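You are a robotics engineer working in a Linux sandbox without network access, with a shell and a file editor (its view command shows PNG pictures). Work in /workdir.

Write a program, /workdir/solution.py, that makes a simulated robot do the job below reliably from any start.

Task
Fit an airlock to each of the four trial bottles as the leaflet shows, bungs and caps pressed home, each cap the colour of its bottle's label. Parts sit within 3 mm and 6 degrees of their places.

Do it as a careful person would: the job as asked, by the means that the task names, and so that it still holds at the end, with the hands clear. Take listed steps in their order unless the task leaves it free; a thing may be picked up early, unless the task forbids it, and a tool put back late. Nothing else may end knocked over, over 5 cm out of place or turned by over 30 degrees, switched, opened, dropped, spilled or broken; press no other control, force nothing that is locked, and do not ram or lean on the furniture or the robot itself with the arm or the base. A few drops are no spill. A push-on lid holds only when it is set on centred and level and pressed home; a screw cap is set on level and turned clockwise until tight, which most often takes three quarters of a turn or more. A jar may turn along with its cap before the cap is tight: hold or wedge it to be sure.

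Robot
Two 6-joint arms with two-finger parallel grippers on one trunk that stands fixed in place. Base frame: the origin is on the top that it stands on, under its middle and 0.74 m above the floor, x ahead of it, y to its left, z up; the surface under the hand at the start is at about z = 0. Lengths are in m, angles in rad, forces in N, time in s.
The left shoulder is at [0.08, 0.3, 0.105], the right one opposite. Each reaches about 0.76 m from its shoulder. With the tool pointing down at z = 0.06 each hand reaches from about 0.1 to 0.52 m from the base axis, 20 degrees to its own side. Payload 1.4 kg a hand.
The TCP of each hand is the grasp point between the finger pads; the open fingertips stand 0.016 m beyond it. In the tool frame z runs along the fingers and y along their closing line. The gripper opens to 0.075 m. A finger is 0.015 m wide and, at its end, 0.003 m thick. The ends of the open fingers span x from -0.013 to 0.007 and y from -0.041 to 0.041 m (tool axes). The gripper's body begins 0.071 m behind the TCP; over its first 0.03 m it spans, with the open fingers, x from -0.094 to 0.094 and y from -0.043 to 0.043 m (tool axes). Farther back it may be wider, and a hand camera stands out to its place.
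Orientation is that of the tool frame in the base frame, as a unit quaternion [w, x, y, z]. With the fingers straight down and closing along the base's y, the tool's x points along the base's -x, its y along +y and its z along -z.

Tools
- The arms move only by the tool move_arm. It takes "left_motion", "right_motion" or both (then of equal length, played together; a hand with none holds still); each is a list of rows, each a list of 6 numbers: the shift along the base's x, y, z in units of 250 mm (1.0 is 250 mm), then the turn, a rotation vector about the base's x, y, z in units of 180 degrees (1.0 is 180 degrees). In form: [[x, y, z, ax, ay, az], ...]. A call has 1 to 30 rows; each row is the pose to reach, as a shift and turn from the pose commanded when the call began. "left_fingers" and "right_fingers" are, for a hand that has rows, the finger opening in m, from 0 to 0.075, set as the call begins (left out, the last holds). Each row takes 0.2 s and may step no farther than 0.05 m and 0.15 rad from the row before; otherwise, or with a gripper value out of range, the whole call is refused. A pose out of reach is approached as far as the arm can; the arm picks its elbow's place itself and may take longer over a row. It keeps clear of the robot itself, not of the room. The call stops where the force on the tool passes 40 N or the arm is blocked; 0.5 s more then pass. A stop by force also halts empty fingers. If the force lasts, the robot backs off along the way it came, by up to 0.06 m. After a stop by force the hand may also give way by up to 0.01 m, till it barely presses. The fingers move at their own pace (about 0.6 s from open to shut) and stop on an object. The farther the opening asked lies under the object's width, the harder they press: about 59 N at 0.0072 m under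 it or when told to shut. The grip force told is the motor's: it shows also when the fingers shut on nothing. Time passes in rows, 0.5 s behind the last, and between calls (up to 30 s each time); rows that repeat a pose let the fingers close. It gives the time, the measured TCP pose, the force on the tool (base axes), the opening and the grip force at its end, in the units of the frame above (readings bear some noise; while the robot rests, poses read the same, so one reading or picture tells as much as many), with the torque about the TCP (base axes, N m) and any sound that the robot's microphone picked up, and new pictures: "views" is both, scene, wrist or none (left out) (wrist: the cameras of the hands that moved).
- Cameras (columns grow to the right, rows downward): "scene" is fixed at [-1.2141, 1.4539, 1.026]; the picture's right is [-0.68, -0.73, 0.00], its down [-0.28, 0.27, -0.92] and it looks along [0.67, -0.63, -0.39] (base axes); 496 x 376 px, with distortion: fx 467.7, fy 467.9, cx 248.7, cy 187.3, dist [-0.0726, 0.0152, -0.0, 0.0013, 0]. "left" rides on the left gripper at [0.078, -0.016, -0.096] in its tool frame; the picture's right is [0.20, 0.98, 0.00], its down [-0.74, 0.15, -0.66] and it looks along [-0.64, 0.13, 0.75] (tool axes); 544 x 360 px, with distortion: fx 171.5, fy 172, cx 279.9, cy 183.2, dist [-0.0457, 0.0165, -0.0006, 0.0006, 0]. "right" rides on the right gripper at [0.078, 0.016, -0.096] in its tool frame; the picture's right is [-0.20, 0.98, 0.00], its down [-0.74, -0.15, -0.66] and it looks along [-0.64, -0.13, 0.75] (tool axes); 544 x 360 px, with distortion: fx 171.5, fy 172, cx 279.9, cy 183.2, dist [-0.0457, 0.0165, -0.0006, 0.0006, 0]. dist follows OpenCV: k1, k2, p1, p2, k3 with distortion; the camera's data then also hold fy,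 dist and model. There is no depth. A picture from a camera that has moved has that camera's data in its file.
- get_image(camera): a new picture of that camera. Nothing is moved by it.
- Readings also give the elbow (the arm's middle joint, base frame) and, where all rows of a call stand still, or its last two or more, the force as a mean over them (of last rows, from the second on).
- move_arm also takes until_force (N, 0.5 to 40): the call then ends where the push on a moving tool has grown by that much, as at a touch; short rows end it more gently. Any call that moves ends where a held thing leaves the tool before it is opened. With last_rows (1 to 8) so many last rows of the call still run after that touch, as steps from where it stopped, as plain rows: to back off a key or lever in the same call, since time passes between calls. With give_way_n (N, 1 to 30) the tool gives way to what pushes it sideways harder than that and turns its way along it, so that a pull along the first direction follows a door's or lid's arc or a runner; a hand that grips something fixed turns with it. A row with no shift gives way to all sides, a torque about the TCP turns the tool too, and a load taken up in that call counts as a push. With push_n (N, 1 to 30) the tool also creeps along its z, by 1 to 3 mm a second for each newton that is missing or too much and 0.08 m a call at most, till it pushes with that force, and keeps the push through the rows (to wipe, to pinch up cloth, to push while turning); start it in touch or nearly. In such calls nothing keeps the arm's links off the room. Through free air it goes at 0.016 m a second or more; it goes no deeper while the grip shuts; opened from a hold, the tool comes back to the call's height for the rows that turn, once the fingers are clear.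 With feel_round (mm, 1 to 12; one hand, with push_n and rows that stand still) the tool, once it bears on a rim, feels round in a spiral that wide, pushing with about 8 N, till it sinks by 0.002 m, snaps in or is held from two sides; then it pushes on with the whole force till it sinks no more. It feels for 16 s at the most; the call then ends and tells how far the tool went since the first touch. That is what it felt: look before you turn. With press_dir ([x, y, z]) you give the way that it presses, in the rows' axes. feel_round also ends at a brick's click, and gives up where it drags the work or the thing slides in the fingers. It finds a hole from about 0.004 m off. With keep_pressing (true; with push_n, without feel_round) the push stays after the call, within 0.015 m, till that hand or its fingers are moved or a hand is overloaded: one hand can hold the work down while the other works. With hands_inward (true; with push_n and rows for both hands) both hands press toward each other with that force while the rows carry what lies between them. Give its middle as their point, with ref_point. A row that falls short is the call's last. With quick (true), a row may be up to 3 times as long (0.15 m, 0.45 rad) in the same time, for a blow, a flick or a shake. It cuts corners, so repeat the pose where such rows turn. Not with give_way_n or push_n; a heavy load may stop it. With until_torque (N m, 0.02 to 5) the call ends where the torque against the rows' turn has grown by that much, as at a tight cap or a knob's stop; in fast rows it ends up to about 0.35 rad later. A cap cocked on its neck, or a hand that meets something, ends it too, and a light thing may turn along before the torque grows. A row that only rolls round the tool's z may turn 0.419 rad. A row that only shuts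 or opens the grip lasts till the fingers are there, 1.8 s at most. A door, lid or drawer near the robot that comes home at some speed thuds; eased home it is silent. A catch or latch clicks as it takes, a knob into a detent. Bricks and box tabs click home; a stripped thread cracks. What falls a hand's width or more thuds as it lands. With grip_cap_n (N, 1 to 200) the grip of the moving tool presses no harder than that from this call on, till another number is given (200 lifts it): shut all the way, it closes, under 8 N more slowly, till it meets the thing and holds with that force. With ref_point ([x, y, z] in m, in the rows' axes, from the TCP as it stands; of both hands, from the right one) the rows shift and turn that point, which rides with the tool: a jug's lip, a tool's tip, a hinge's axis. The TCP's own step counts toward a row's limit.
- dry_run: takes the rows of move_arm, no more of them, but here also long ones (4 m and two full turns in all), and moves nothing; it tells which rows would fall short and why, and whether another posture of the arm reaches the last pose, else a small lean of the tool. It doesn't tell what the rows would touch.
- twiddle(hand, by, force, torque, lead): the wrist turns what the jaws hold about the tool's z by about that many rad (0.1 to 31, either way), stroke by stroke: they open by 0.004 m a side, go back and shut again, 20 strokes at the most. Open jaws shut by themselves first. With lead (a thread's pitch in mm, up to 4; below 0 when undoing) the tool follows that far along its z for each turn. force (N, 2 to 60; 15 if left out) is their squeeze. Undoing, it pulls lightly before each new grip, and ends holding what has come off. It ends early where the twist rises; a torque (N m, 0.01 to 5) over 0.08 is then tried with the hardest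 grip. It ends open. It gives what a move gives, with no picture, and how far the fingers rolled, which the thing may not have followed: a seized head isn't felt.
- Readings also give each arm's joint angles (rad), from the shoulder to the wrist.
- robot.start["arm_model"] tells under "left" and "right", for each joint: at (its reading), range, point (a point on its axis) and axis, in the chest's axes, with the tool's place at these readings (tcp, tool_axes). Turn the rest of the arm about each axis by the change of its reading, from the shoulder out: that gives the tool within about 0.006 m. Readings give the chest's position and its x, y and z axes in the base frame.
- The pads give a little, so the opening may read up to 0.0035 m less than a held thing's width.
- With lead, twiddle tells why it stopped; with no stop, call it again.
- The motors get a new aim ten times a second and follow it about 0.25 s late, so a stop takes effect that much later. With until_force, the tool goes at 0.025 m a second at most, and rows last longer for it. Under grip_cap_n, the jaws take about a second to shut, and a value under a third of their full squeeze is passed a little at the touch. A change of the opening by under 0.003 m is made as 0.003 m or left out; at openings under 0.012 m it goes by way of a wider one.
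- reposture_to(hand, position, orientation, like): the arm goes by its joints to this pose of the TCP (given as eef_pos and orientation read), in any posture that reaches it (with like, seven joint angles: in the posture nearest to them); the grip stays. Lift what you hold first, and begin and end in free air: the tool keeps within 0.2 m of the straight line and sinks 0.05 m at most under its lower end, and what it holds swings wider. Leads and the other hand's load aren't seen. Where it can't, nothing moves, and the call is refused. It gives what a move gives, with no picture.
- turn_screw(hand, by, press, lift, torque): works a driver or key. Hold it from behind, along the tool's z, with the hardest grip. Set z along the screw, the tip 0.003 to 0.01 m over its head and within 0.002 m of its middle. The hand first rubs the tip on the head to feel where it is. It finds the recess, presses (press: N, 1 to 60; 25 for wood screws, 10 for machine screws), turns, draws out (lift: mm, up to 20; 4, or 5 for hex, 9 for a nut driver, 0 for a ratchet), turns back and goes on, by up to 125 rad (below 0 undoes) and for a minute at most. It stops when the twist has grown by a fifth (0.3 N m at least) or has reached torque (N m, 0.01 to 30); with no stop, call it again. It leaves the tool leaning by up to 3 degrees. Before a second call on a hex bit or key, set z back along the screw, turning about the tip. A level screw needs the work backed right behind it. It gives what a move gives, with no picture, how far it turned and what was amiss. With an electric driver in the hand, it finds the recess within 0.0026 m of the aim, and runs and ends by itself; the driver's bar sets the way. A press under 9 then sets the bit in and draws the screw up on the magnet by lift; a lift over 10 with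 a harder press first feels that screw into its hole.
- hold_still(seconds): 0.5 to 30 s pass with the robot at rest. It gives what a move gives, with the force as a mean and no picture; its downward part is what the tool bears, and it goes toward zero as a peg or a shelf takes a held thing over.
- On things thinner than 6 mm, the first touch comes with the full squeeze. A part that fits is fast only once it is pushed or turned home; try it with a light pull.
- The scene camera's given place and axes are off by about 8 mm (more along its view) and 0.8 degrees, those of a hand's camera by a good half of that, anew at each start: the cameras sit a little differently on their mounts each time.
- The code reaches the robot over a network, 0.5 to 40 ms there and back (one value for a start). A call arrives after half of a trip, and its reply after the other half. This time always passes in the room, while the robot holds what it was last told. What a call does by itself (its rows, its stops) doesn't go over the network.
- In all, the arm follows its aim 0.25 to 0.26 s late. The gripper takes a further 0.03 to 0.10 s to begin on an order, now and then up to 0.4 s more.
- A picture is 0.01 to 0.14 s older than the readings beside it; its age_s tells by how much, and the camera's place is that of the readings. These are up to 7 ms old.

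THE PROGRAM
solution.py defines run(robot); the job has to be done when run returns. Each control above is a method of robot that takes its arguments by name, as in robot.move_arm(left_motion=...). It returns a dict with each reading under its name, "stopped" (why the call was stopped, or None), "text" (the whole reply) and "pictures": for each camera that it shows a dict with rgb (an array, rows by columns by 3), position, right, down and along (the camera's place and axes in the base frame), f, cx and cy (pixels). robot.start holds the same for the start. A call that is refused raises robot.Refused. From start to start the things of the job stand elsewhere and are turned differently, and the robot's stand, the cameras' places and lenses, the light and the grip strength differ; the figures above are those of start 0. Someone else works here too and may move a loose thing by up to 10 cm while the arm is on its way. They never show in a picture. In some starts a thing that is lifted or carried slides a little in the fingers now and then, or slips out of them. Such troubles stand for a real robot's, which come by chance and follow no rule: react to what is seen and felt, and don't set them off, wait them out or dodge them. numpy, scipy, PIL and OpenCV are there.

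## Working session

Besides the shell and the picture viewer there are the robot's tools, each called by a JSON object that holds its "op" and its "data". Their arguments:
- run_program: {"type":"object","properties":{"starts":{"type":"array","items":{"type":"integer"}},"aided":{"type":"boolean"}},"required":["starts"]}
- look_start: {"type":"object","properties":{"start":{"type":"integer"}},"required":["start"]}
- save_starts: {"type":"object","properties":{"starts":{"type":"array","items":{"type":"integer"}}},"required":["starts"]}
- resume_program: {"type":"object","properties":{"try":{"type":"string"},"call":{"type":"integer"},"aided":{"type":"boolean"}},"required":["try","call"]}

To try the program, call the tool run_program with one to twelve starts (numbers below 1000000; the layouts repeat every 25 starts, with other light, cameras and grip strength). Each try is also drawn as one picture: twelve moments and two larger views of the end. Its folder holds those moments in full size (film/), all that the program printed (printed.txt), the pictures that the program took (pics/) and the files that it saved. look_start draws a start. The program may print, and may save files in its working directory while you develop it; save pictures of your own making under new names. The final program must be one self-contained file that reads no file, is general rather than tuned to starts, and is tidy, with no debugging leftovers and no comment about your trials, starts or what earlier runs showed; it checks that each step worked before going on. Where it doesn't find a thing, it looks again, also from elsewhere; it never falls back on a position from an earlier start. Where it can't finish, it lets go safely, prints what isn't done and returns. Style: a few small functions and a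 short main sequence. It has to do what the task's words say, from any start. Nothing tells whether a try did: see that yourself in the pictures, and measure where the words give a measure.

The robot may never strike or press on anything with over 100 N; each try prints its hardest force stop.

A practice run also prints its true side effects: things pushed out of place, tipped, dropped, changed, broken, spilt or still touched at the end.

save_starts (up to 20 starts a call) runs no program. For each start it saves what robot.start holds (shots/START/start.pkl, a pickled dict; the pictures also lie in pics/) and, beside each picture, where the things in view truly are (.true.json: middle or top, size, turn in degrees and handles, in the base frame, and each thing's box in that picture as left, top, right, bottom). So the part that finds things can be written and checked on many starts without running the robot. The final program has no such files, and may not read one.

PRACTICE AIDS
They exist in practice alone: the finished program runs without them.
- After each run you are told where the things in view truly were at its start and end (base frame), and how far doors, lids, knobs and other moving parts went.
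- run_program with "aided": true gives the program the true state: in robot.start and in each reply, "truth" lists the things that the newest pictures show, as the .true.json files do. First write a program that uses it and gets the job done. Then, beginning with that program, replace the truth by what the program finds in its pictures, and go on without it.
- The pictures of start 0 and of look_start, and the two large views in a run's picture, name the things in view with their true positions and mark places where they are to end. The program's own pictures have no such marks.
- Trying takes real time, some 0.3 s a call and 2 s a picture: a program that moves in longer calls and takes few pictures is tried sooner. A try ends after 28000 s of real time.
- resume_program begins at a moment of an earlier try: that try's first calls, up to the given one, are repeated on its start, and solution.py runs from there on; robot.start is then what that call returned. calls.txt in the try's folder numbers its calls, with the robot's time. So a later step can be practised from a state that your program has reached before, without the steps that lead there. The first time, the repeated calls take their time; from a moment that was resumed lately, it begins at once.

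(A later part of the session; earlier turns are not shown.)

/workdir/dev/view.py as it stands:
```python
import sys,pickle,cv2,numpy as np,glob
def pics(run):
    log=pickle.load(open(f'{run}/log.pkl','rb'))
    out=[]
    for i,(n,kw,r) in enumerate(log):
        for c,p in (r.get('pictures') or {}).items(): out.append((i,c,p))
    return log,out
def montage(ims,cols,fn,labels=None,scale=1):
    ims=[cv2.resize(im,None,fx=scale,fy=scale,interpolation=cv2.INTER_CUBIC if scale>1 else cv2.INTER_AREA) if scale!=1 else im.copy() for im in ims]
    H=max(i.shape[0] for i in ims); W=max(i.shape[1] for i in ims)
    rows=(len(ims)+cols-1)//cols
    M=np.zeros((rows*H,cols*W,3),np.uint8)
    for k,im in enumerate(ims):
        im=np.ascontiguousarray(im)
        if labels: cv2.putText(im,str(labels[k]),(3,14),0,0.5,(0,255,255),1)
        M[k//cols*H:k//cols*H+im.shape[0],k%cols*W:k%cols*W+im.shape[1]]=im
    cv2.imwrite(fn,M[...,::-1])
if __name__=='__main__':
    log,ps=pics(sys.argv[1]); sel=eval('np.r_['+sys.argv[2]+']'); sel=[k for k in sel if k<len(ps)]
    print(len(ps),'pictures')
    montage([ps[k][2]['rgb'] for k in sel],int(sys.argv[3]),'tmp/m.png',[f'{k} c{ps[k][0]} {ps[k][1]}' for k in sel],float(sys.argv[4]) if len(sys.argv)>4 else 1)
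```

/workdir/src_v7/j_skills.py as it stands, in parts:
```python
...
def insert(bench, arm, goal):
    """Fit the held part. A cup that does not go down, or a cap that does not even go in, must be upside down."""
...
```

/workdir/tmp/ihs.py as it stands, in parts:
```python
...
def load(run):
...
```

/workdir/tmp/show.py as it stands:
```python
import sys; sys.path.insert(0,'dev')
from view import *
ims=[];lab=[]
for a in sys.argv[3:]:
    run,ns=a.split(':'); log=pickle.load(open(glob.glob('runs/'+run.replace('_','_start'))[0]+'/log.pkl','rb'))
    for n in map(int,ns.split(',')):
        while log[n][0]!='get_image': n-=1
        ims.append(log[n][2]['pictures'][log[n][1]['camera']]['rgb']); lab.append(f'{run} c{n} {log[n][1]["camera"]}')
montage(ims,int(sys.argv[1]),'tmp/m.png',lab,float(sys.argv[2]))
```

```bash
cd /workdir && export PYTHONPATH=dev:$PYTHONPATH && awk -F'[c ]' '$2>=241 && $2<=272' runs/037_start320/trace.txt | cut -c1-200; cat tmp/bt.py; python3 tmp/bt.py 037_start320 253 271 body left 2>&1 | cut -c1-200
```

```text
c241 t449   confirm 0.33
c241 t449 FIT body True
c241 t449 plan left body [-15.7 288.5  25.9] tilt 90 pitch 100 merit 0.64 goal
c245 t458   close True 0.60 err [ 0.2 -0.1 -0. ] tilt 89.8/90 true [-16. 288.  26.]
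c248 t464   grab w 33.2 g 29
c253 t478   view right 0.74 [ -44.3 -183.6  160.5] dq 0.4
c256 t480   LOCK [ 1.3  1.6  1.8  0.1 -0.4  0.3]
c256 t480   hand 2 0.91/0.91 [ 0.7  0.2 -1.1  0.3] err [-1.6 -0.3  0.5] tilt 0.9/0 true [-58. -38. 220.]
c264 t496   slide False [ 0.   0.1 13.4]/1 [ 1.   1.1 11.5]/3
c265 t497 TROUBLE the left arm was held up: it fell short
c268 t506 TROUBLE the left arm was held up: it fell short
c269 t510 TROUBLE the left arm was held up: stopped in row 16 (left hand): the force on the tool passed its limit at 86 N (the readings are from after the stop); the commanded pose is now the measured
c270 t514 TROUBLE the left arm was held up: stopped in row 16 (left hand): the force on the tool passed its limit at 42 N (the readings are from after the stop); the commanded pose is now the measured
import sys; sys.path.insert(0,'dev')
from lib import *
exec(open('dev/tail_log.py').read())
run,a,b,kind=sys.argv[1],int(sys.argv[2]),int(sys.argv[3]),sys.argv[4]
log=pickle.load(open(f'runs/{run}/log.pkl','rb')); cps=sorted(int(f.split('cp')[-1][:-4]) for f in glob.glob(f'runs/{run}/cp*')); B,_=restore(None,run,cps[0]); o=board_origin(B)
side=sys.argv[5] if len(sys.argv)>5 else 'left'; arm=[x for x in B.arms if x.side==side][0]
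for n in range(a,b+1):
    nm,kw,r=log[n]
    if 'left_eef_pos' not in r: continue
    arm.take(r); P=arm.tool[:3,3]
    T=sorted((t for t in r.get('truth') or [] if t['name'].endswith(kind)),key=lambda t:length(np.array(t['centre'])-o-P))[:1]
    print(n,nm[:4],kw.get(side+'_fingers',''),'tcp',P*1000,'w %.1f'%(arm.opening*1000),'F',np.round(r[side+'_wrist_force']),*[f"| {(np.array(t['centre'])-o)*1000} t{t['tilt']} y{t['yaw']}" for t in T],r.get('heard') or '',(r.get('stopped') or '')[:40])
253 move  tcp [-59.7 -41.3 226.4] w 33.2 F [0. 1. 1.] | [-58. -38. 220.] t0 y68.0  
254 move  tcp [-59.6 -41.3 226.4] w 33.2 F [0. 0. 1.] | [-58. -38. 220.] t0 y68.0  
257 move  tcp [-62.3 -43.3 218.2] w 33.2 F [0. 2. 0.] | [-60. -40. 212.] t1 y67.0  
258 move  tcp [-62.2 -44.1 217.2] w 33.2 F [1. 0. 0.] | [-60. -41. 211.] t1 y67.0  
259 move  tcp [-60.9 -44.4 216.8] w 33.2 F [-0.  1.  2.] | [-59. -42. 211.] t1 y67.0  
260 move  tcp [-60.5 -42.7 217.5] w 33.2 F [-1.  0.  0.] | [-59. -40. 211.] t1 y67.0  
261 move  tcp [-60.6 -42.9 200.5] w 33.2 F [-0.  1.  1.] | [-59. -40. 195.] t1 y67.0  
262 move  tcp [-59.7 -41.8 198.6] w 33.2 F [-2.  2.  3.] | [-59. -39. 193.] t2 y68.0  
263 move  tcp [-59.7 -42.9 196.4] w 33.2 F [1. 1. 2.] | [-58. -39. 191.] t3 y68.0  
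264 move  tcp [-61.2 -45.4 198. ] w 33.2 F [ 2. -2. -2.] | [-59. -42. 191.] t3 y66.0  
265 move  tcp [-61.1 -45.2 198.4] w 33.2 F [ 1. -2. -7.] | [-59. -42. 191.] t4 y66.0  
266 move  tcp [-62.3 -43.5 200.7] w 33.8 F [  0.  -1. -13.] | [-61. -43. 192.] t4 y62.0  
267 move  tcp [-62.4 -43.5 201.5] w 33.8 F [ -1.  -0. -11.] | [-61. -43. 193.] t4 y61.0  
268 move  tcp [-111.   -65.   218.8] w 34.7 F [ 0. 12. -1.] | [-102.  -62.  210.] t16 y42.0  
269 move  tcp [-148.7 -164.1  203.3] w 31.0 F [-1.  6.  0.] | [-157. -133.  227.] t40 y-11.0  stopped in row 16 (left hand): the force
270 move  tcp [-110.6 -101.1  189. ] w 29.5 F [-10.   8.   4.] | [-131.  -82.  212.] t15 y43.0  stopped in row 16 (left hand): the force
271 move  tcp [-118.3  -95.1  189.1] w 29.8 F [ -4.   3. -13.] | [-133.  -82.  211.] t15 y38.0  
```

View /workdir/runs/037_start320/film.png

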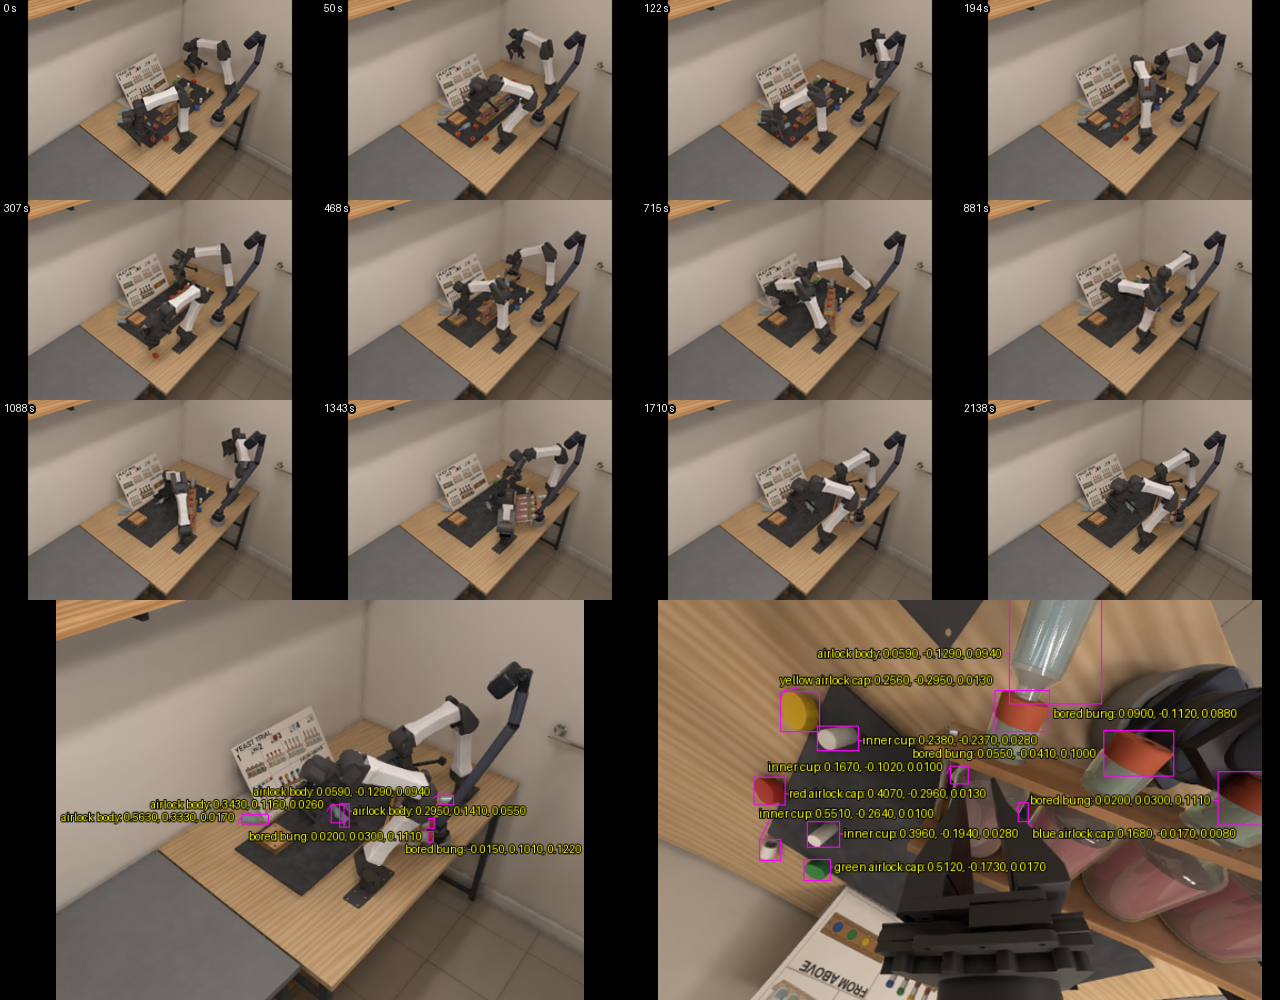

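```bash
cd /workdir && export PYTHONPATH=dev:$PYTHONPATH && cat > tmp/q1.py <<'E'
import sys; sys.path.insert(0,'dev')
from lib import *
run,a,b=sys.argv[1],int(sys.argv[2]),int(sys.argv[3])
log=pickle.load(open(f'runs/{run}/log.pkl','rb'))
for n in range(a,b+1):
    nm,kw,r=log[n]
    for side in ('left','right'):
        if side+'_motion' in kw:
            m=np.array(kw[side+'_motion'])
            print(n,side,len(m),'last',np.round(m[-1,:3]*250,1),np.round(m[-1,3:]*180,1),'pos',np.round(np.array(r[side+'_eef_pos'])*1000,1),'q',np.round(r[side+'_joint angles'],2),'F',r[side+'_wrist_force'],'T',r[side+'_torque'],'elb',r[side+'_elbow'])
E
python3 tmp/q1.py 037_start320 256 270; python3 - <<'E'
import pickle
log=pickle.load(open('/workdir/runs/037_start320/log.pkl','rb'))
for n in (264,265,266): print(log[n][2]['text'][:700].replace('\n',' | ')); print()
E
```

```text
257 left 5 last [-1.1 -1.7 -9.1] [-0.3  0.8 -0.5] pos [297.3  59.7 216.6] q [ 1.16 -0.46  0.    2.78 -0.97  2.37 -0.08] F [0.2, 1.7, 0.4] T [0.03, 0.0, -0.01] elb [0.021, 0.389, 0.3409]
258 left 5 last [ 1.2  0.1 -0.7] [-0.   0.1  0.2] pos [298.1  59.5 215.7] q [ 1.16 -0.46  0.    2.78 -0.98  2.37 -0.08] F [1.4, 0.0, 0.4] T [0.04, 0.0, -0.03] elb [0.021, 0.3882, 0.342]
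259 left 5 last [ 1.   0.8 -0.1] [-0.  0.  0.] pos [299.5  59.4 215.3] q [ 1.15 -0.45  0.    2.78 -0.98  2.36 -0.08] F [-0.1, 1.0, 1.5] T [0.01, 0.02, 0.0] elb [0.0209, 0.3871, 0.3432]
260 left 5 last [0.1 1.  0.2] [-0.  0.  0.] pos [299.9  61.1 215.9] q [ 1.15 -0.46  0.    2.78 -0.97  2.36 -0.08] F [-0.6, 0.0, 0.2] T [-0.02, 0.0, 0.04] elb [0.0201, 0.3891, 0.3411]
261 left 6 last [ -0.3   0.  -18.2] [ 0. -0. -0.] pos [299.2  60.5 199.1] q [ 1.15 -0.39  0.    2.83 -1.09  2.36 -0.08] F [-0.5, 0.9, 1.1] T [0.06, 0.05, -0.02] elb [0.0269, 0.3739, 0.3491]
262 left 5 last [ -0.2  -0.1 -12.3] [0.4 0.3 0.4] pos [299.7  61.2 197.3] q [ 1.15 -0.36  0.    2.85 -1.17  2.37 -0.08] F [-2.0, 1.9, 2.9] T [0.07, 0.09, 0.0] elb [0.03, 0.3668, 0.3521]
263 left 12 last [ 0.  0. -8.] [0. 0. 0.] pos [299.8  60.2 195.2] q [ 1.15 -0.32  0.    2.87 -1.26  2.36 -0.09] F [0.9, 1.1, 1.7] T [0.05, -0.17, 0.01] elb [0.0349, 0.357, 0.3561]
264 left 5 last [-0.5 -0.2 28.4] [ 3.   1.7 -0. ] pos [298.9  58.6 196.5] q [ 1.15 -0.45  0.    2.78 -0.87  2.35 -0.06] F [1.9, -1.9, -1.9] T [-0.08, -0.05, -0.06] elb [0.021, 0.3868, 0.3421]
265 left 3 last [ 1.   0.9 28.7] [-3.6 -2.9  0.2] pos [299.   58.8 196.9] q [ 1.15 -0.46  0.    2.78 -0.85  2.35 -0.06] F [1.3, -1.5, -7.0] T [-0.28, -0.04, -0.03] elb [0.0199, 0.3889, 0.3419]
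266 left 6 last [ 0.5 -0.  34.8] [-0.  0.  0.] pos [296.9  59.9 199.2] q [ 1.15 -0.52  0.    2.69 -0.58  2.35 -0.03] F [0.3, -0.7, -12.6] T [-0.65, 0.17, -0.04] elb [0.0152, 0.401, 0.334]
267 right 23 last [ -96.7 -349.8   35.1] [-79.9 -41.   -6.9] pos [ 219.6 -419.6  270.1] q [-0.76 -0.55  0.    1.7   1.32  1.36 -0.26] F [1.0, 0.8, -0.6] T [0.01, -0.03, 0.0] elb [-0.024, -0.2192, 0.3309]
268 left 10 last [-78.7 -51.7 -58.4] [ 34.    5.  -26.8] pos [248.6  39.4 217.5] q [ 1.3  -0.61  0.    2.48 -0.06  2.27 -0.16] F [0.3, 12.0, -1.3] T [-1.22, 0.43, 0.13] elb [0.0248, 0.4261, 0.322]
269 left 19 last [-113.2   45.  -157.5] [ 58.   43.  -41.6] pos [210.7 -56.8 203.3] q [ 1.24 -0.23  0.    2.    0.41  1.61 -0.48] F [-0.8, 6.2, 0.3] T [-1.47, 0.11, 0.33] elb [0.0471, 0.338, 0.3621]
270 left 20 last [ -64.8  143.7 -143.7] [19.1 46.3 73.8] pos [248.8   4.4 189.8] q [ 1.13 -0.32  0.    2.08  0.47  1.94  0.36] F [-10.2, 7.6, 3.7] T [-0.91, -0.86, 0.43] elb [0.033, 0.357, 0.3559]
time: 495.5 | left_eef_pos: [0.2989, 0.0586, 0.1965] | left_orientation: [0.721, 0.115, 0.668, -0.143] | left_wrist_force: [1.9, -1.9, -1.9] | left_torque: [-0.08, -0.05, -0.06] | left_gripper_width: 0.0332 | left_gripper_force: 28.1 | left_joint angles: [1.147, -0.452, 0.0, 2.78, -0.873, 2.349, -0.058] | left_elbow: [0.021, 0.3868, 0.3421] | right_eef_pos: [0.3161, -0.0698, 0.2342] | right_orientation: [-0.186, 0.282, 0.813, 0.475] | right_wrist_force: [0.9, -0.3, -0.2] | right_torque: [-0.01, 0.0, 0.01] | right_gripper_width: 0.075 | right_gripper_force: 0.0 | right_joint angles: [0.237, 0.028, 0.0, 1.826, 0.942, 0.536, 1.107] | right_elbow: [0.0873, -0.2939, 0.369] | left joints allow a turn about the tool's z of: [1.92, 

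time: 496.6 | left_eef_pos: [0.299, 0.0588, 0.1969] | left_orientation: [0.721, 0.118, 0.669, -0.141] | left_wrist_force: [1.3, -1.5, -7.0] | left_torque: [-0.28, -0.04, -0.03] | left_gripper_width: 0.0332 | left_gripper_force: 27.5 | left_joint angles: [1.148, -0.459, 0.0, 2.775, -0.853, 2.349, -0.059] | left_elbow: [0.0199, 0.3889, 0.3419] | right_eef_pos: [0.3161, -0.0698, 0.2342] | right_orientation: [-0.186, 0.282, 0.813, 0.475] | right_wrist_force: [0.1, 0.5, 0.1] | right_torque: [-0.03, 0.0, -0.03] | right_gripper_width: 0.075 | right_gripper_force: 0.0 | right_joint angles: [0.237, 0.028, 0.0, 1.826, 0.942, 0.536, 1.105] | right_elbow: [0.0859, -0.2941, 0.369] | left joints allow a turn about the tool's z of: [1.92, 

time: 498.4 | left_eef_pos: [0.2969, 0.0599, 0.1992] | left_orientation: [0.694, 0.144, 0.696, -0.115] | left_wrist_force: [0.3, -0.7, -12.6] | left_torque: [-0.65, 0.17, -0.04] | left_gripper_width: 0.0338 | left_gripper_force: 31.1 | left_joint angles: [1.15, -0.518, 0.0, 2.686, -0.583, 2.353, -0.03] | left_elbow: [0.0152, 0.401, 0.334] | right_eef_pos: [0.316, -0.0698, 0.2343] | right_orientation: [-0.186, 0.282, 0.813, 0.475] | right_wrist_force: [0.4, -0.4, 0.2] | right_torque: [0.0, 0.04, 0.01] | right_gripper_width: 0.075 | right_gripper_force: 0.0 | right_joint angles: [0.239, 0.028, 0.0, 1.826, 0.942, 0.536, 1.105] | right_elbow: [0.0859, -0.2941, 0.369] | left joints allow a turn about the tool's z of: [1.92, -2.09
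```

```bash
cd /workdir && export PYTHONPATH=dev:$PYTHONPATH && python3 tmp/show.py 2 1.2 037_320:255,256 2>&1 | tail -3
```

```text
(no output)
```

```bash
cd /workdir && export PYTHONPATH=dev:$PYTHONPATH && cat dev/sum.py | head -40; cat tmp/off.py; python3 tmp/off.py 037 | cut -c1-220; grep -n "Kind(" -A3 src/b_shapes.py src/d_parts.py | cut -c1-170
```

```text
import sys,re; sys.path.insert(0,'dev')
from lib import *
exec(open('dev/tail_log.py').read())
from collections import Counter
for run in sorted(r for p in sys.argv[1].split(',') for r in glob.glob(f'runs/{p}*')):
    name=os.path.basename(run); T=open(run+'/trace.txt').read().splitlines(); tr=Counter(); first={}
    for l in T:
        if 'TROUBLE' in l: k=l.split('TROUBLE ')[1][:60]; tr[k]+=1; first.setdefault(k,l.split()[0])
    s=f"{name[4:]} {T[-1].split()[0][:8]} fit {sum('FIT' in l and 'True' in l for l in T)} slidefail {sum('slide False' in l for l in T)} regrip {sum('REGRIP' in l for l in T)} detour {sum('DETOUR' in l for l in T)} replan {sum('close False' in l for l in T)} looks {sum('missing' in l for l in T)} alone {sum('hand 1' in l for l in T)}"
    log=pickle.load(open(run+'/log.pkl','rb')); cps=sorted(int(f.split('cp')[-1][:-4]) for f in glob.glob(run+'/cp*')); cups={}; rack=[]
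    if cps:
        B,_=restore(None,name,cps[0]); o=board_origin(B)
        for n,kw,r in log:
            for t in r.get('truth',[]):
                p=np.array(t['centre'])-o; k=np.argmin(length(NECKS[:,:2]-p[:2]))
                if t['name'].endswith('cup') and .19<p[2]<.231 and length(p[:2]-NECKS[k,:2])<.012: cups[k]=((p-NECKS[k])[:2]*1000).round().astype(int).tolist()
                if 'stand' in t['name']: rack=((p[:2]-[-.06,0])*1000).round().astype(int).tolist()+[t['yaw']]
    print(s,'cups',*[str(cups.get(k,'-')).replace(' ','') for k in range(4)],'rack',*rack)
    for k,v in tr.items(): print('     ',first[k],f'{v}x',k)
    if any('Traceback' in l or 'Error' in l for l in T): print('      ',*T[-4:],sep='\n       ')
import re,glob,sys,numpy as np
emp=[];err=[];first=[];flk=0;none=0;tries=[]
for f in sorted(g for p in sys.argv[1].split(',') for g in glob.glob(f'runs/{p}*/trace.txt')):
    E=False;sc=[]
    for l in open(f):
        if 'EMPTY' in l: E=True
        if 'mouth' in l: sc.append(float(l.split()[-1]))
        if 'FLICK' in l: flk+=1
        if 'OFFSET' in l:
            if E: emp+=sc
            else:
                tries.append(len(sc)); first.append(sc[-1] if sc else 0)
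                m=re.search(r'OFFSET \[(.*?)\] true \[(.*?)\]',l)
                if m:
                    a,b=np.array(m[1].split(),float),np.array(m[2].split(),float); err.append(a-b[:2])
                    if np.hypot(*err[-1])>1: print(f[5:17],l.strip(),sc)
                else: print(f[5:17],l.strip(),sc)
            E=False;sc=[]
err=np.array(err);print('empty',len(emp),np.sort(emp)[-8:]);print('n',len(err),'err sd',err.std(0).round(2),'mean',err.mean(0).round(2),'flick rounds',flk,'views',np.bincount(tries),'scores',np.percentile(first,[0,10,50]))
037_start307 c452 t868   OFFSET [0.2 0.2] true None [0.97]
037_start307 c482 t924   OFFSET [0.4 1. ] true None [0.65]
037_start307 c511 t981   OFFSET [-0.6 -1. ] true None [0.95]
037_start313 c409 t807   OFFSET [-0.6 -1. ] true [  0.  -2. 197.] [0.3, 0.76]
empty 0 []
n 52 err sd [0.34 0.35] mean [-0.28  0.18] flick rounds 12 views [ 0 52  3] scores [0.61  0.714 0.94 ]
src/d_parts.py:46:BUNG = Kind("bung", [(-15.5, 0, 11.2, 14), (0, 15.5, 16.3, 16.3)],
src/d_parts.py-47-            grips=[(6, 16.3)], low_grips=[(-8, 16.3)], seat=0, entry=15.5, hop=3, squeeze=20, push=25)
src/d_parts.py:48:BODY = Kind("body", [(-46, -20, 4, 4), (-20, -15, 7, 7), (-15, -5, 7, 17), (-5, 46, 17, 17)],
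src/d_parts.py-49-            grips=[(2, 17), (18, 17), (35, 17)], low_grips=[(-40, 4)], seat=35.3, entry=26, hop=3, squeeze=30, push=10)
src/d_parts.py:50:CUP = Kind("cup", [(-19, 19, 11, 11)],
src/d_parts.py-51-           grips=[(12, 11)], low_grips=[(0, 11), (-12, 11)], seat=71, entry=31, hop=3, squeeze=12, push=0)
src/d_parts.py:52:CAP = Kind("cap", [(-7.5, 7.5, 20.3, 20.3)],
src/d_parts.py-53-           grips=[(-5, 20.3)], low_grips=[], seat=78, entry=11, hop=1.7, squeeze=28, push=25)
src/d_parts.py-54-MOUTH_HEIGHT = NECKS[0, 2] + BODY.seat + BODY.half_length    # of a fitted body
src/d_parts.py-55-CUP_DEPTH = 0.011                                           # of a fitted cup's top under that mouth
```

```bash
cd /workdir && for s in 314 316; do echo == $s; awk -F'[c ]' '$2>=300' runs/037_start$s/trace.txt | grep -v "view \|grab\|TROUBLE there is no" | cut -c1-150 | grep -A100 "plan .* cup" | grep -v "close\|plan" | head -70; done
```

```text
== 314
c366 t719   hand 2 1.36/1.38 [ 0.3  1.1 -3.6  0. ] err [-0.1  0.6  0.9] tilt 1.5/2 true [ -62. -123.  260.]
c371 t728   slide True [-0.5 -0.4 16.4]/1 [-0.2  0.6  1.4]/1
c374 t733   home [0.2 0.3 0. ] [ -60.6 -120.3  219.5] err [-0.3  0.   0.5] tilt 0.4/1 true [ -60. -120.  219.]
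c377 t738   drop True err [ 0.7  0.  22.5] tilt 0.4/0 true [ -61. -120.  197.]
c383 t751   mouth [-1.   0.2] 0.95
c383 t751   OFFSET [-1.   0.2] true [ -1.  -0. 197.]
c383 t751 FIT cup True
c401 t790   hand 2 0.99/1.05 [-0.7  0.6 -0.2  0. ] err [0.3 0.3 0.1] tilt 2.8/2 true [-62. -38. 259.]
c406 t799   slide True [ 1.6 -0.  14.5]/1 [ 0.7 -1.3  1.5]/1
c415 t813   home [-0.4  0.1  0.3] [-59.9 -40.3 218.6] err [0.7 0.8 0.9] tilt 0.1/0 true [-61. -41. 218.]
c418 t818   drop True err [-0.3 -0.2 21.9] tilt 0.1/0 true [-60. -40. 197.]
c424 t831   mouth [-0.4  0.6] 0.92
c424 t831   OFFSET [-0.4  0.6] true [  0.   0. 197.]
c424 t831 FIT cup True
c429 t844   end 1.58 [-177.9 -212.4   11. ] [-1.  0. -0.]
c429 t844   EXAMINE cup 0.50 [-1.  0. -0.] err [1.1 0.6 1. ] tilt 90.0/89 true [-179. -213.   10.]
c446 t887   hand 2 1.33/1.41 [ 2.1  0.5 -2.   0.4] err [-0.2  0.7  0.3] tilt 3.4/2 true [-60.  40. 259.]
c451 t896   slide True [ 0.   0.4 16.7]/0 [ 0.2 -0.1  1. ]/-0
c454 t901   home [-0.4 -0.2 -0. ] [-61.7  39.8 221. ] err [-1.1  0.6 -0. ] tilt 0.7/2 true [-61.  39. 221.]
c457 t906   drop True err [-1.1  0.6 24. ] tilt 0.7/0 true [-61.  39. 197.]
c464 t923   mouth [-1.  -0.4] 0.72
c464 t923   OFFSET [-1.  -0.4] true [ -1.  -1. 197.]
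c464 t923 FIT cup True
c469 t942   end 0.16 [  42.2 -395.3   12.2] [-0.1 -1.   0.1]
c471 t944   end 1.50 [  43.6 -395.2   10.9] [-0. -1. -0.]
c471 t944   EXAMINE cup 0.59 [-0. -1. -0.] err [0.6 3.8 0.9] tilt 90.0/89 true [  43. -399.   10.]
c489 t982   hand 2 0.86/0.98 [ 0.4 -0.  -1.3 -0.8] err [0.2 0.6 0.4] tilt 3.6/4 true [-63. 120. 255.]
c496 t994   slide True [-0.1  0.4 14.1]/2 [ 0.1 -0.4  1. ]/0
c510 t1015   home [-0.5 -0.2 -0.4] [-60.2 119.5 217.6] err [-0.7  0.4  0.3] tilt 0.2/3 true [-60. 119. 217.]
c513 t1020   drop True err [-2.7  0.4 20.3] tilt 0.2/0 true [-58. 119. 197.]
c519 t1033   mouth [ 2.  -0.6] 0.94
c519 t1033   OFFSET [ 2.  -0.6] true [  2.  -1. 197.]
c519 t1033   FLICK right 1.00
c552 t1088   mouth [0.2 0.2] 0.94
c552 t1088   OFFSET [0.2 0.2] true [  0.   0. 197.]
c552 t1088 FIT cup True
c566 t1112   hand 2 1.49/1.49 [-0.3 -0.1 -2.5  0.7] err [-0.1 -0.6 -0. ] tilt 1.0/0 true [ -62. -120.  248.]
c573 t1125   slide True [0.1 0.6 1.5]/2 [-0.5  0.4  1.5]/2
c576 t1130   press True snap 10:223/12 15:221/16 0:224/1
c579 t1133 FIT blue True
c597 t1173   hand 2 1.38/1.43 [-0.5  0.  -0.6  1.4] err [-0.4 -0.4  0.2] tilt 3.3/2 true [-61. -40. 239.]
c607 t1190   slide True [-0.4 -0.3  1.1]/1 [ 0.2 -0.2  1.1]/1
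c610 t1196   press True snap 10:223/8 15:221/16 0:225/2
c613 t1199 FIT green True
c629 t1225   hand 2 1.16/0.99 [ 0.4  0.4 -1.7  0.4] err [-0.5 -2.  -0.3] tilt 4.7/0 true [-60.  42. 242.]
c633 t1233   slide False [ 2.2  3.8 10.8]/2
c638 t1238   hand 2 1.14/0.88 [-0.3 -0.   0.4 -0.1] err [ 0.4 -0.9 -1.4] tilt 7.8/1 true [-60.  41. 242.]
c648 t1255   slide True [ 0.3 -0.1  3.3]/2 [0.5 0.9 1. ]/2
c651 t1262   press True snap 10:223/10 15:220/16 0:225/1
c654 t1265 FIT yellow True
c667 t1291   hand 1 0.66/0.67 [-0.1 -0.   7.3  4. ] err [ 2.8  4.9 -1.6] tilt 5.3/0 true [-62. 120. 238.]
c674 t1308   hand 2 1.08/1.06 [ 2.7 -0.1 -6.1 -0.6] err [ 0.3 -0.2  0.5] tilt 0.7/5 true [-63. 114. 245.]
c680 t1317   hand 1 0.52/0.58 [-1.2 -0.1  2.6  0.5] err [2.7 3.4 0.1] tilt 0.9/4 true [-59. 120. 243.]
c688 t1330   slide True [0.6 0.4 2.1]/1 [0.5 0.6 2. ]/2
c691 t1337   press True snap 10:220/11 15:217/16 0:224/-0
c694 t1340 FIT red True
== 316
c336 t672   hand 1 0.56/0.53 [-0.7 -0.1  4.5 -0.9] err [-0.8  0.1 -2.8] tilt 18.4/0 true [ -59. -120.  259.]
c343 t688   slide True [-0.7 -0.6 17.2]/1 [ 0.4 -0.4  1.1]/1
c346 t692   home [ 0.3 -0.3  0. ] [ -60.  -119.8  216.8] err [ 0.4  3.  -1.2] tilt 0.3/1 true [ -60. -123.  218.]
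c349 t697   drop True err [ 3.4  2.  19.8] tilt 0.3/0 true [ -63. -122.  197.]
c352 t703 FIT cup True
c364 t757   hand 1 0.43/0.46 [ 1.6  0.7 -4.1 -0.1] err [ 6.9  2.4 -3.7] tilt 10.3/1 true [-61. -38. 256.]
c369 t770   slide True [ 0.9 -0.2 16.5]/1 [ 0.9 -0.3  0.6]/0
c373 t776   home [-0.4  0.  -0.1] [-61.1 -41.  220.6] err [-3.5  0.   2.6] tilt 0.4/1 true [-58. -41. 218.]
c376 t781   drop True err [-2.5 -1.  23.6] tilt 0.4/0 true [-59. -40. 197.]
c383 t801   mouth [0.8 0. ] 0.96
c383 t801   OFFSET [0.8 0. ] true [  1.   0. 197.]
c383 t801 FIT cup True
c386 t813 TROUBLE the left arm was held up: there is no free way
c392 t830   end 1.60 [ -97.3 -262.    28. ] [-0. -0.  1.]
c392 t830   EXAMINE cup 0.68 [ 0. -0.  1.] err [-0.3  1.  -0. ] tilt 0.0/0 true [ -97. -263.   28.]
c403 t854   hand 1 0.67/0.69 [-0.1 -0.7 -2.7 -0.1] err [ 0.3 -0.5  0.5] tilt 5.7/3 true [-61.  41. 258.]
c412 t873   slide True [ 0.4 -0.4 17.3]/1 [0.4 0.  1.1]/1
c418 t882   home [-0.  -0.  -0.6] [-60.3  38.8 222.2] err [ 0.7 -1.2  2.6] tilt 0.1/2 true [-61.  40. 219.]
c421 t887   drop True err [-0.3 -0.2 24.6] tilt 0.1/0 true [-60.  39. 197.]
c428 t909   mouth [ 0.2 -0.4] 0.97
c428 t909   OFFSET [ 0.2 -0.4] true [  0.  -1. 197.]
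c428 t909 FIT cup True
c431 t919 TROUBLE the left arm was held up: there is no free way
c432 t923 TROUBLE the left arm was held up: there is no free way
c443 t948   hand 1 0.53/0.58 [-0.8 -0.9 -0.2 -0.5] err [-1.4 -2.7  1.9] tilt 11.0/2 true [-59. 122. 257.]
c449 t962   slide True [ 1.3  0.1 16.7]/2 [ 1.6 -1.4  1.8]/2
c451 t965   home [-0.1  0.1  0.8] [-60.  119.  220.6] err [0.9 0.1 1.4] tilt 0.5/1 true [-61. 119. 220.]
c454 t970   drop True err [-0.1  1.1 24.4] tilt 0.5/0 true [-60. 118. 197.]
c461 t993   mouth [-0.6 -1.8] 0.94
c461 t993   OFFSET [-0.6 -1.8] true [  0.  -2. 197.]
c461 t993   FLICK left 1.00
c464 t1003 TROUBLE the left arm was held up: there is no free way
c468 t1014   mouth [-0.8 -1.8] 0.99
c468 t1014   OFFSET [-0.8 -1.8] true [  0.  -2. 197.]
c468 t1014   FLICK left 1.00
c491 t1048   mouth [-0.4 -0.2] 0.93
c491 t1048   OFFSET [-0.4 -0.2] true [  0.  -1. 197.]
c491 t1048 FIT cup True
c505 t1072   hand 2 1.77/1.77 [ 0.6 -0.1 -1.8  0.5] err [-1.  -0.9 -0.1] tilt 1.1/0 true [ -60. -120.  244.]
c514 t1088   slide True [ 0.2 -0.1  1.4]/2 [ 0.3 -0.2  1.5]/2
c517 t1093   press True snap 10:224/12 15:222/16 0:224/0
c520 t1097 FIT blue True
c541 t1142   hand 2 1.45/1.46 [ 0.6  0.3 -3.5  0.2] err [-0.3 -0.1  0.5] tilt 1.1/2 true [-63. -41. 244.]
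c547 t1154   slide True [0.9 0.1 1.9]/0 [0.6 0.2 1.9]/1
c550 t1160   press True snap 10:225/12 15:222/16 0:225/-1
c553 t1163 FIT green True
c572 t1208   hand 2 1.16/1.26 [ 1.   0.2 -3.6 -0.1] err [-0.5 -0.2 -0.4] tilt 1.2/1 true [-61.  37. 243.]
c582 t1225   slide True [1.2 1.1 1.1]/2 [0.7 0.9 1.1]/1
c584 t1230   press True snap 10:222/11 0:225/-1
c587 t1233 FIT yellow True
c603 t1267   hand 2 1.11/1.32 [-0.1  0.3 -1.6  1.1] err [0.2 0.8 0.8] tilt 1.4/1 true [-61. 121. 242.]
c610 t1279   slide True [1.  0.6 2.1]/2 [ 0.1 -0.8  1.6]/-1
c613 t1286   press True snap 10:222/9 15:219/16 0:225/-0
c616 t1290 FIT red True
```

```bash
cd /workdir && export PYTHONPATH=dev:$PYTHONPATH && awk -F'[c ]' '$2>=296 && $2<=395' runs/037_start316/trace.txt | grep -v "grab" | cut -c1-150 | uniq -c -f2 | head -60; python3 tmp/q1.py 037_start316 305 392 | grep left | cut -c1-150 | tail -22
```

```text
      1 c302 t608   view right 0.31 [-185.3 -120.3   86.5] dq 2.3
      1 c307 t614   hand 2 1.00/1.07 [-1.   0.2 -1.2  0.3] err [-2.3 -0.5  0.5] tilt 0.9/1 true [-60. 121. 217.]
      1 c317 t634   slide True [ 0.4  0.2 23.3]/4 [ 1.6 -0.3 11.8]/1
      1 c319 t639   press True  10:174/12 0:179/5
      1 c322 t643   view left 0.77 [-135.     4.7  153.1] dq 2.7
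      1 c322 t643 TROUBLE there is no free way for the left arm
      1 c322 t643   view left 0.80 [-107.2   82.6  154.1] dq 2.2
      1 c322 t643 TROUBLE there is no free way for the left arm
      1 c322 t643   view right 0.74 [-148.9  -58.6  183.6] dq 1.6
      1 c324 t648   confirm 0.54
      1 c324 t648 FIT body True
      1 c324 t648 plan right cup [  53.  -220.8   28. ] tilt 0 pitch 45 merit 0.92 goal
      1 c328 t658   close True 0.59 err [ 1.5 -0.2 -0. ] tilt 0.2/0 true [  53. -221.   28.]
      1 c335 t672   view left 0.72 [-138.7   97.1  116.6] dq 2.4
      1 c335 t672 TROUBLE there is no free way for the left arm
      1 c335 t672   view left 0.76 [-151.4   67.4   98. ] dq 2.2
      1 c335 t672 TROUBLE there is no free way for the left arm
      1 c336 t672   hand 1 0.56/0.53 [-0.7 -0.1  4.5 -0.9] err [-0.8  0.1 -2.8] tilt 18.4/0 true [ -59. -120.  259.]
      1 c343 t688   slide True [-0.7 -0.6 17.2]/1 [ 0.4 -0.4  1.1]/1
      1 c346 t692   home [ 0.3 -0.3  0. ] [ -60.  -119.8  216.8] err [ 0.4  3.  -1.2] tilt 0.3/1 true [ -60. -123.  218.]
      1 c349 t697   drop True err [ 3.4  2.  19.8] tilt 0.3/0 true [ -63. -122.  197.]
     17 c351 t700 TROUBLE there is no free way for the left arm
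      1 c352 t703 FIT cup True
      1 c352 t703 plan right cup [ -90.8 -362.3   28. ] tilt 0 pitch 45 merit 0.92 goal
      1 c356 t741   close True 0.77 err [ 0.3 -0.3 -0. ] tilt 0.1/0 true [ -91. -363.   28.]
      1 c363 t757   view left 0.49 [-95.  153.8  96.8] dq 2.9
      1 c363 t757 TROUBLE there is no free way for the left arm
      1 c363 t757   view left 0.48 [-103.5  146.9  117.3] dq 2.9
      1 c363 t757 TROUBLE there is no free way for the left arm
      1 c364 t757   hand 1 0.43/0.46 [ 1.6  0.7 -4.1 -0.1] err [ 6.9  2.4 -3.7] tilt 10.3/1 true [-61. -38. 256.]
      1 c369 t770   slide True [ 0.9 -0.2 16.5]/1 [ 0.9 -0.3  0.6]/0
      1 c373 t776   home [-0.4  0.  -0.1] [-61.1 -41.  220.6] err [-3.5  0.   2.6] tilt 0.4/1 true [-58. -41. 218.]
      1 c376 t781   drop True err [-2.5 -1.  23.6] tilt 0.4/0 true [-59. -40. 197.]
      1 c380 t790   view left 0.14 [-40.5  81.8 102.3] dq 2.4
      1 c380 t790 TROUBLE there is no free way for the left arm
      1 c380 t790   view left 0.14 [-31.2 101.8 118.6] dq 2.6
      1 c380 t790 TROUBLE there is no free way for the left arm
      1 c380 t790   view right 0.14 [  20.4 -100.4  119.2] dq 2.3
      1 c383 t801   mouth [0.8 0. ] 0.96
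      1 c383 t801   OFFSET [0.8 0. ] true [  1.   0. 197.]
      1 c383 t801 FIT cup True
      1 c383 t801 plan left cup [ -97.4 -262.    28. ] tilt 0 pitch 45 merit 0.91 goal
      1 c386 t813 TROUBLE the left arm was held up: there is no free way
      1 c387 t816 plan right cup [ -97.4 -262.    28. ] tilt 0 pitch 45 merit 0.91 goal
      1 c390 t824   view right 0.78 [-105.5   22.8  127.7] dq 2.4
      1 c392 t830   end 1.60 [ -97.3 -262.    28. ] [-0. -0.  1.]
      1 c392 t830   EXAMINE cup 0.68 [ 0. -0.  1.] err [-0.3  1.  -0. ] tilt 0.0/0 true [ -97. -263.   28.]
      1 c392 t830   close True 0.68 err [-0.3  1.  -0. ] tilt 0.0/0 true [ -97. -263.   28.]
308 left 5 last [ 1.4 -0.5 -7.3] [-1.  -0.4 -0.5] pos [290.8 169.  225.8] q [ 0.96 -1.03  0.    2.74 -0.16  2.34  0.04] F [-0.2, 0.0, 0.1] T [0.02, 0.
309 left 5 last [ 0.8  0.2 -0.2] [0.4 0.  0.1] pos [291.8 168.6 225.5] q [ 0.96 -1.03  0.    2.74 -0.17  2.34  0.03] F [-0.5, -0.4, 0.7] T [0.02, 0.02
310 left 5 last [-0.   0.8  0. ] [ 0. -0.  0.] pos [291.5 169.1 225.8] q [ 0.96 -1.03  0.    2.74 -0.16  2.34  0.03] F [1.1, 0.8, -0.2] T [0.01, -0.02
311 left 5 last [ 0.2  0.4 -0.2] [ 0. -0.  0.] pos [292.1 170.3 225.9] q [ 0.95 -1.03  0.    2.74 -0.16  2.33  0.03] F [0.2, -0.3, 1.0] T [0.02, 0.0, 
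312 left 5 last [-0.2 -0.5 -0.3] [-0.  0. -0.] pos [291.7 170.  225.5] q [ 0.96 -1.03  0.    2.74 -0.16  2.33  0.03] F [0.4, 0.2, 0.7] T [0.01, 0.03, 
313 left 5 last [-0.  -0.5  0. ] [-0.  0. -0.] pos [291.2 169.2 225.7] q [ 0.96 -1.03  0.    2.74 -0.16  2.34  0.03] F [0.1, 0.0, 0.2] T [0.01, -0.01,
314 left 6 last [ -0.2  -0.1 -18.2] [-0.  0. -0.] pos [291.9 169.9 218.9] q [ 0.96 -1.04  0.    2.8  -0.24  2.34  0.03] F [-1.1, 0.1, 3.5] T [0.08, 0.
315 left 12 last [ 0.  0. -8.] [0. 0. 0.] pos [292.9 168.8 207.8] q [ 0.96 -1.04  0.    2.85 -0.3   2.34  0.03] F [3.2, 0.0, 0.0] T [-0.04, -0.21, -0.
316 left 4 last [ -1.3   0.3 -11.3] [ 2.2  1.5 -0.1] pos [292.5 168.6 207.3] q [ 0.96 -1.04  0.    2.85 -0.3   2.35  0.03] F [5.4, -1.2, 1.2] T [-0.05
317 left 12 last [ 0.  0. -8.] [0. 0. 0.] pos [291.4 168.4 198.5] q [ 0.96 -1.04  0.    2.88 -0.32  2.34  0.03] F [-1.0, 1.5, 3.0] T [0.05, 0.01, 0.0]
318 left 10 last [-12.9  16.6 -73.4] [14.4 10.2 -0.5] pos [290.5 167.6 189. ] q [ 0.96 -1.04  0.    2.89 -0.29  2.33  0.03] F [-1.2, 0.1, 11.8] T [0.0
319 left 11 last [ 12.9 -16.6  66.9] [-14.4 -10.2   0.5] pos [291.2 168.6 193.6] q [ 0.96 -1.04  0.    2.9  -0.34  2.34  0.02] F [-4.0, 2.4, 5.1] T [0
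320 left 2 last [0. 0. 0.] [0. 0. 0.] pos [290.9 168.3 183.5] q [ 0.97 -1.03  0.    2.9  -0.31  2.34  0.03] F [-0.2, 0.1, 1.4] T [-0.03, -0.05, 0.03] 
321 left 3 last [ 0.2  0.  15. ] [ 0. -0.  0.] pos [290.3 169.8 186.1] q [ 0.96 -1.03  0.    2.87 -0.24  2.34  0.03] F [0.4, -0.5, -0.5] T [-0.01, 0.0
322 left 6 last [-34.3   6.1  -0. ] [-0.2  0.5 -0. ] pos [257.5 175.1 188.8] q [ 1.2  -1.19  0.    2.86 -0.07  2.58  0.05] F [0.9, 0.3, 0.0] T [0.0, -
352 left 2 last [-3.4  0.6  3.4] [-0.   0.1 -0. ] pos [253.4 175.9 190.5] q [ 1.24 -1.2   0.    2.85 -0.04  2.62  0.05] F [0.4, 0.0, -1.3] T [-0.05, -
384 left 2 last [0. 0. 0.] [0. 0. 0.] pos [253.1 175.9 191.6] q [ 1.24 -1.2   0.    2.84 -0.03  2.62  0.06] F [0.0, 0.2, -1.0] T [0.03, 0.01, 0.02] el
387 left 3 last [-3.   0.6  9.4] [-0.   0.1 -0. ] pos [251.  176.4 199.6] q [ 1.26 -1.2   0.    2.81  0.    2.64  0.06] F [0.9, -0.9, -0.5] T [-0.02, 
```

```bash
cd /workdir && export PYTHONPATH=dev:$PYTHONPATH && awk -F'[c ]' '$2>=654' runs/037_start314/trace.txt | cut -c1-150 | head -30; python3 tmp/bt.py 037_start314 660 696 cup right | cut -c1-130
```

```text
c654 t1265 FIT yellow True
c654 t1265 plan right red [ 111.1 -283.8   16.5] tilt 0 pitch 50 merit 0.69 goal
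c658 t1273   close True 0.84 err [ 2.7  0.5 -0.4] tilt 0.1/0 true [ 109. -284.   17.]
c661 t1279   grab w 39.8 g 29
c666 t1291   view left 0.13 [-87.2  87.3  92.4] dq 3.3
c666 t1291 TROUBLE there is no free way for the left arm
c666 t1291   view left 0.02 [-133.4   68.2   92.5] dq 3.6
c667 t1291   hand 1 0.66/0.67 [-0.1 -0.   7.3  4. ] err [ 2.8  4.9 -1.6] tilt 5.3/0 true [-62. 120. 238.]
c669 t1296   view left 0.51 [-81.7  88.4  87.9] dq 3.2
c674 t1308   hand 2 1.08/1.06 [ 2.7 -0.1 -6.1 -0.6] err [ 0.3 -0.2  0.5] tilt 0.7/5 true [-63. 114. 245.]
c679 t1317   view left 0.03 [-85.9  88.5  88.1] dq 0.0
c679 t1317   view left 0.03 [-85.9  88.5  88.1] dq 0.0
c680 t1317   hand 1 0.52/0.58 [-1.2 -0.1  2.6  0.5] err [2.7 3.4 0.1] tilt 0.9/4 true [-59. 120. 243.]
c688 t1330   slide True [0.6 0.4 2.1]/1 [0.5 0.6 2. ]/2
c691 t1337   press True snap 10:220/11 15:217/16 0:224/-0
c694 t1340 FIT red True
660 move  tcp [ 111.5 -285.8   24.1] w 52.9 F [ 1. -0.  0.] | [ -61. -120.  197.] t0 y35.0  
661 move 0.0 tcp [ 110.7 -285.    22.6] w 39.8 F [-0.  0.  0.] | [ -61. -120.  197.] t0 y35.0  
662 move  tcp [ 108.9 -284.7   56.9] w 39.8 F [ 0.  1. -1.] | [ -61. -120.  197.] t0 y35.0  
663 move  tcp [ 165.6 -122.9  314.8] w 39.8 F [-1. -0. -1.] | [ -61. -120.  197.] t0 y35.0  
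664 move  tcp [-57.8 116.3 262.4] w 39.8 F [-2. -2. -0.] | [-60. 120. 197.] t0 y99.0  
665 move  tcp [-61.6 118.8 245.3] w 39.8 F [0. 2. 1.] | [-60. 120. 197.] t0 y99.0  
666 move  tcp [-62.2 117.9 248.1] w 39.8 F [1. 1. 2.] | [-60. 120. 197.] t0 y99.0  
668 move  tcp [-65.5 112.2 258. ] w 39.8 F [2. 2. 2.] | [-60. 120. 197.] t0 y99.0  
669 move  tcp [-62.2 111.9 255.2] w 39.8 F [-0.  2.  1.] | [-60. 120. 197.] t0 y99.0  
670 move  tcp [-62.2 111.8 255.1] w 39.8 F [-0.  2.  2.] | [-60. 120. 197.] t0 y99.0  
671 move  tcp [-62.1 111.7 255.1] w 39.8 F [2. 1. 1.] | [-60. 120. 197.] t0 y99.0  
672 move  tcp [-62.1 111.6 255.1] w 39.8 F [1. 0. 2.] | [-60. 120. 197.] t0 y99.0  
675 move  tcp [-117.6  139.7  315.3] w 39.8 F [ 0. -0. -2.] | [-60. 120. 197.] t0 y99.0  
676 move  tcp [-62.9 117.9 272.2] w 39.8 F [-0. -0.  0.] | [-60. 120. 197.] t0 y99.0  
677 move  tcp [-61.3 117.9 245.1] w 39.8 F [1. 2. 2.] | [-60. 120. 197.] t0 y99.0  
678 move  tcp [-60.6 119.1 248.4] w 39.8 F [1. 1. 0.] | [-60. 120. 197.] t0 y99.0  
679 move  tcp [-58.3 117.9 253.1] w 39.8 F [0. 2. 0.] | [-60. 120. 197.] t0 y99.0  
681 move  tcp [-59.5 113.7 247. ] w 39.8 F [0. 1. 1.] | [-60. 120. 197.] t0 y99.0  
682 move  tcp [-62.6 115.4 249.1] w 39.8 F [1. 2. 1.] | [-60. 120. 197.] t0 y99.0  
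683 move  tcp [-62.6 115.3 248.3] w 39.8 F [1. 2. 1.] | [-60. 120. 197.] t0 y99.0  
684 move  tcp [-62.7 115.2 249.3] w 39.8 F [-0.  1.  0.] | [-60. 120. 197.] t0 y99.0  
685 move  tcp [-62.4 115.4 254.8] w 39.8 F [1. 1. 1.] | [-60. 120. 197.] t0 y99.0  
686 move  tcp [-62.1 115.2 247.8] w 39.8 F [-0.  2.  1.] | [-60. 120. 197.] t0 y99.0  
687 move  tcp [-61.2 115.7 236.3] w 39.8 F [ 0. -1.  1.] | [-61. 118. 197.] t2 y99.0  
688 move  tcp [-61.3 115.8 236.2] w 39.8 F [1. 1. 2.] | [-61. 118. 197.] t2 y99.0  
689 move  tcp [-63.4 113.7 230.2] w 39.8 F [ 1.  1. 11.] | [-63. 116. 197.] t2 y100.0  
690 move  tcp [-63.2 114.  227.5] w 39.8 F [-0.  0. 16.] | [-63. 116. 197.] t2 y100.0 snap 
691 move  tcp [-61.9 116.5 233.8] w 39.8 F [ 1. -0. -0.] | [-63. 116. 197.] t2 y100.0  
692 move 0.05260000000000001 tcp [-61.8 116.5 233.8] w 52.8 F [-0.  1. -0.] | [-62. 117. 197.] t0 y100.0  
693 move  tcp [-62.1 114.8 250.2] w 52.8 F [-2. -1. -1.] | [-62. 117. 197.] t0 y100.0  
694 move  tcp [-62.9 112.2 258.8] w 52.8 F [1. 3. 1.] | [-62. 117. 197.] t0 y100.0  
695 move  tcp [-62.9 111.9 258.4] w 52.8 F [ 0. -1. -0.] | [-62. 117. 197.] t0 y100.0  
696 move  tcp [  11.3 -211.2  369.2] w 52.8 F [ 1. -0. -0.] | [ -61. -120.  197.] t0 y35.0  
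```

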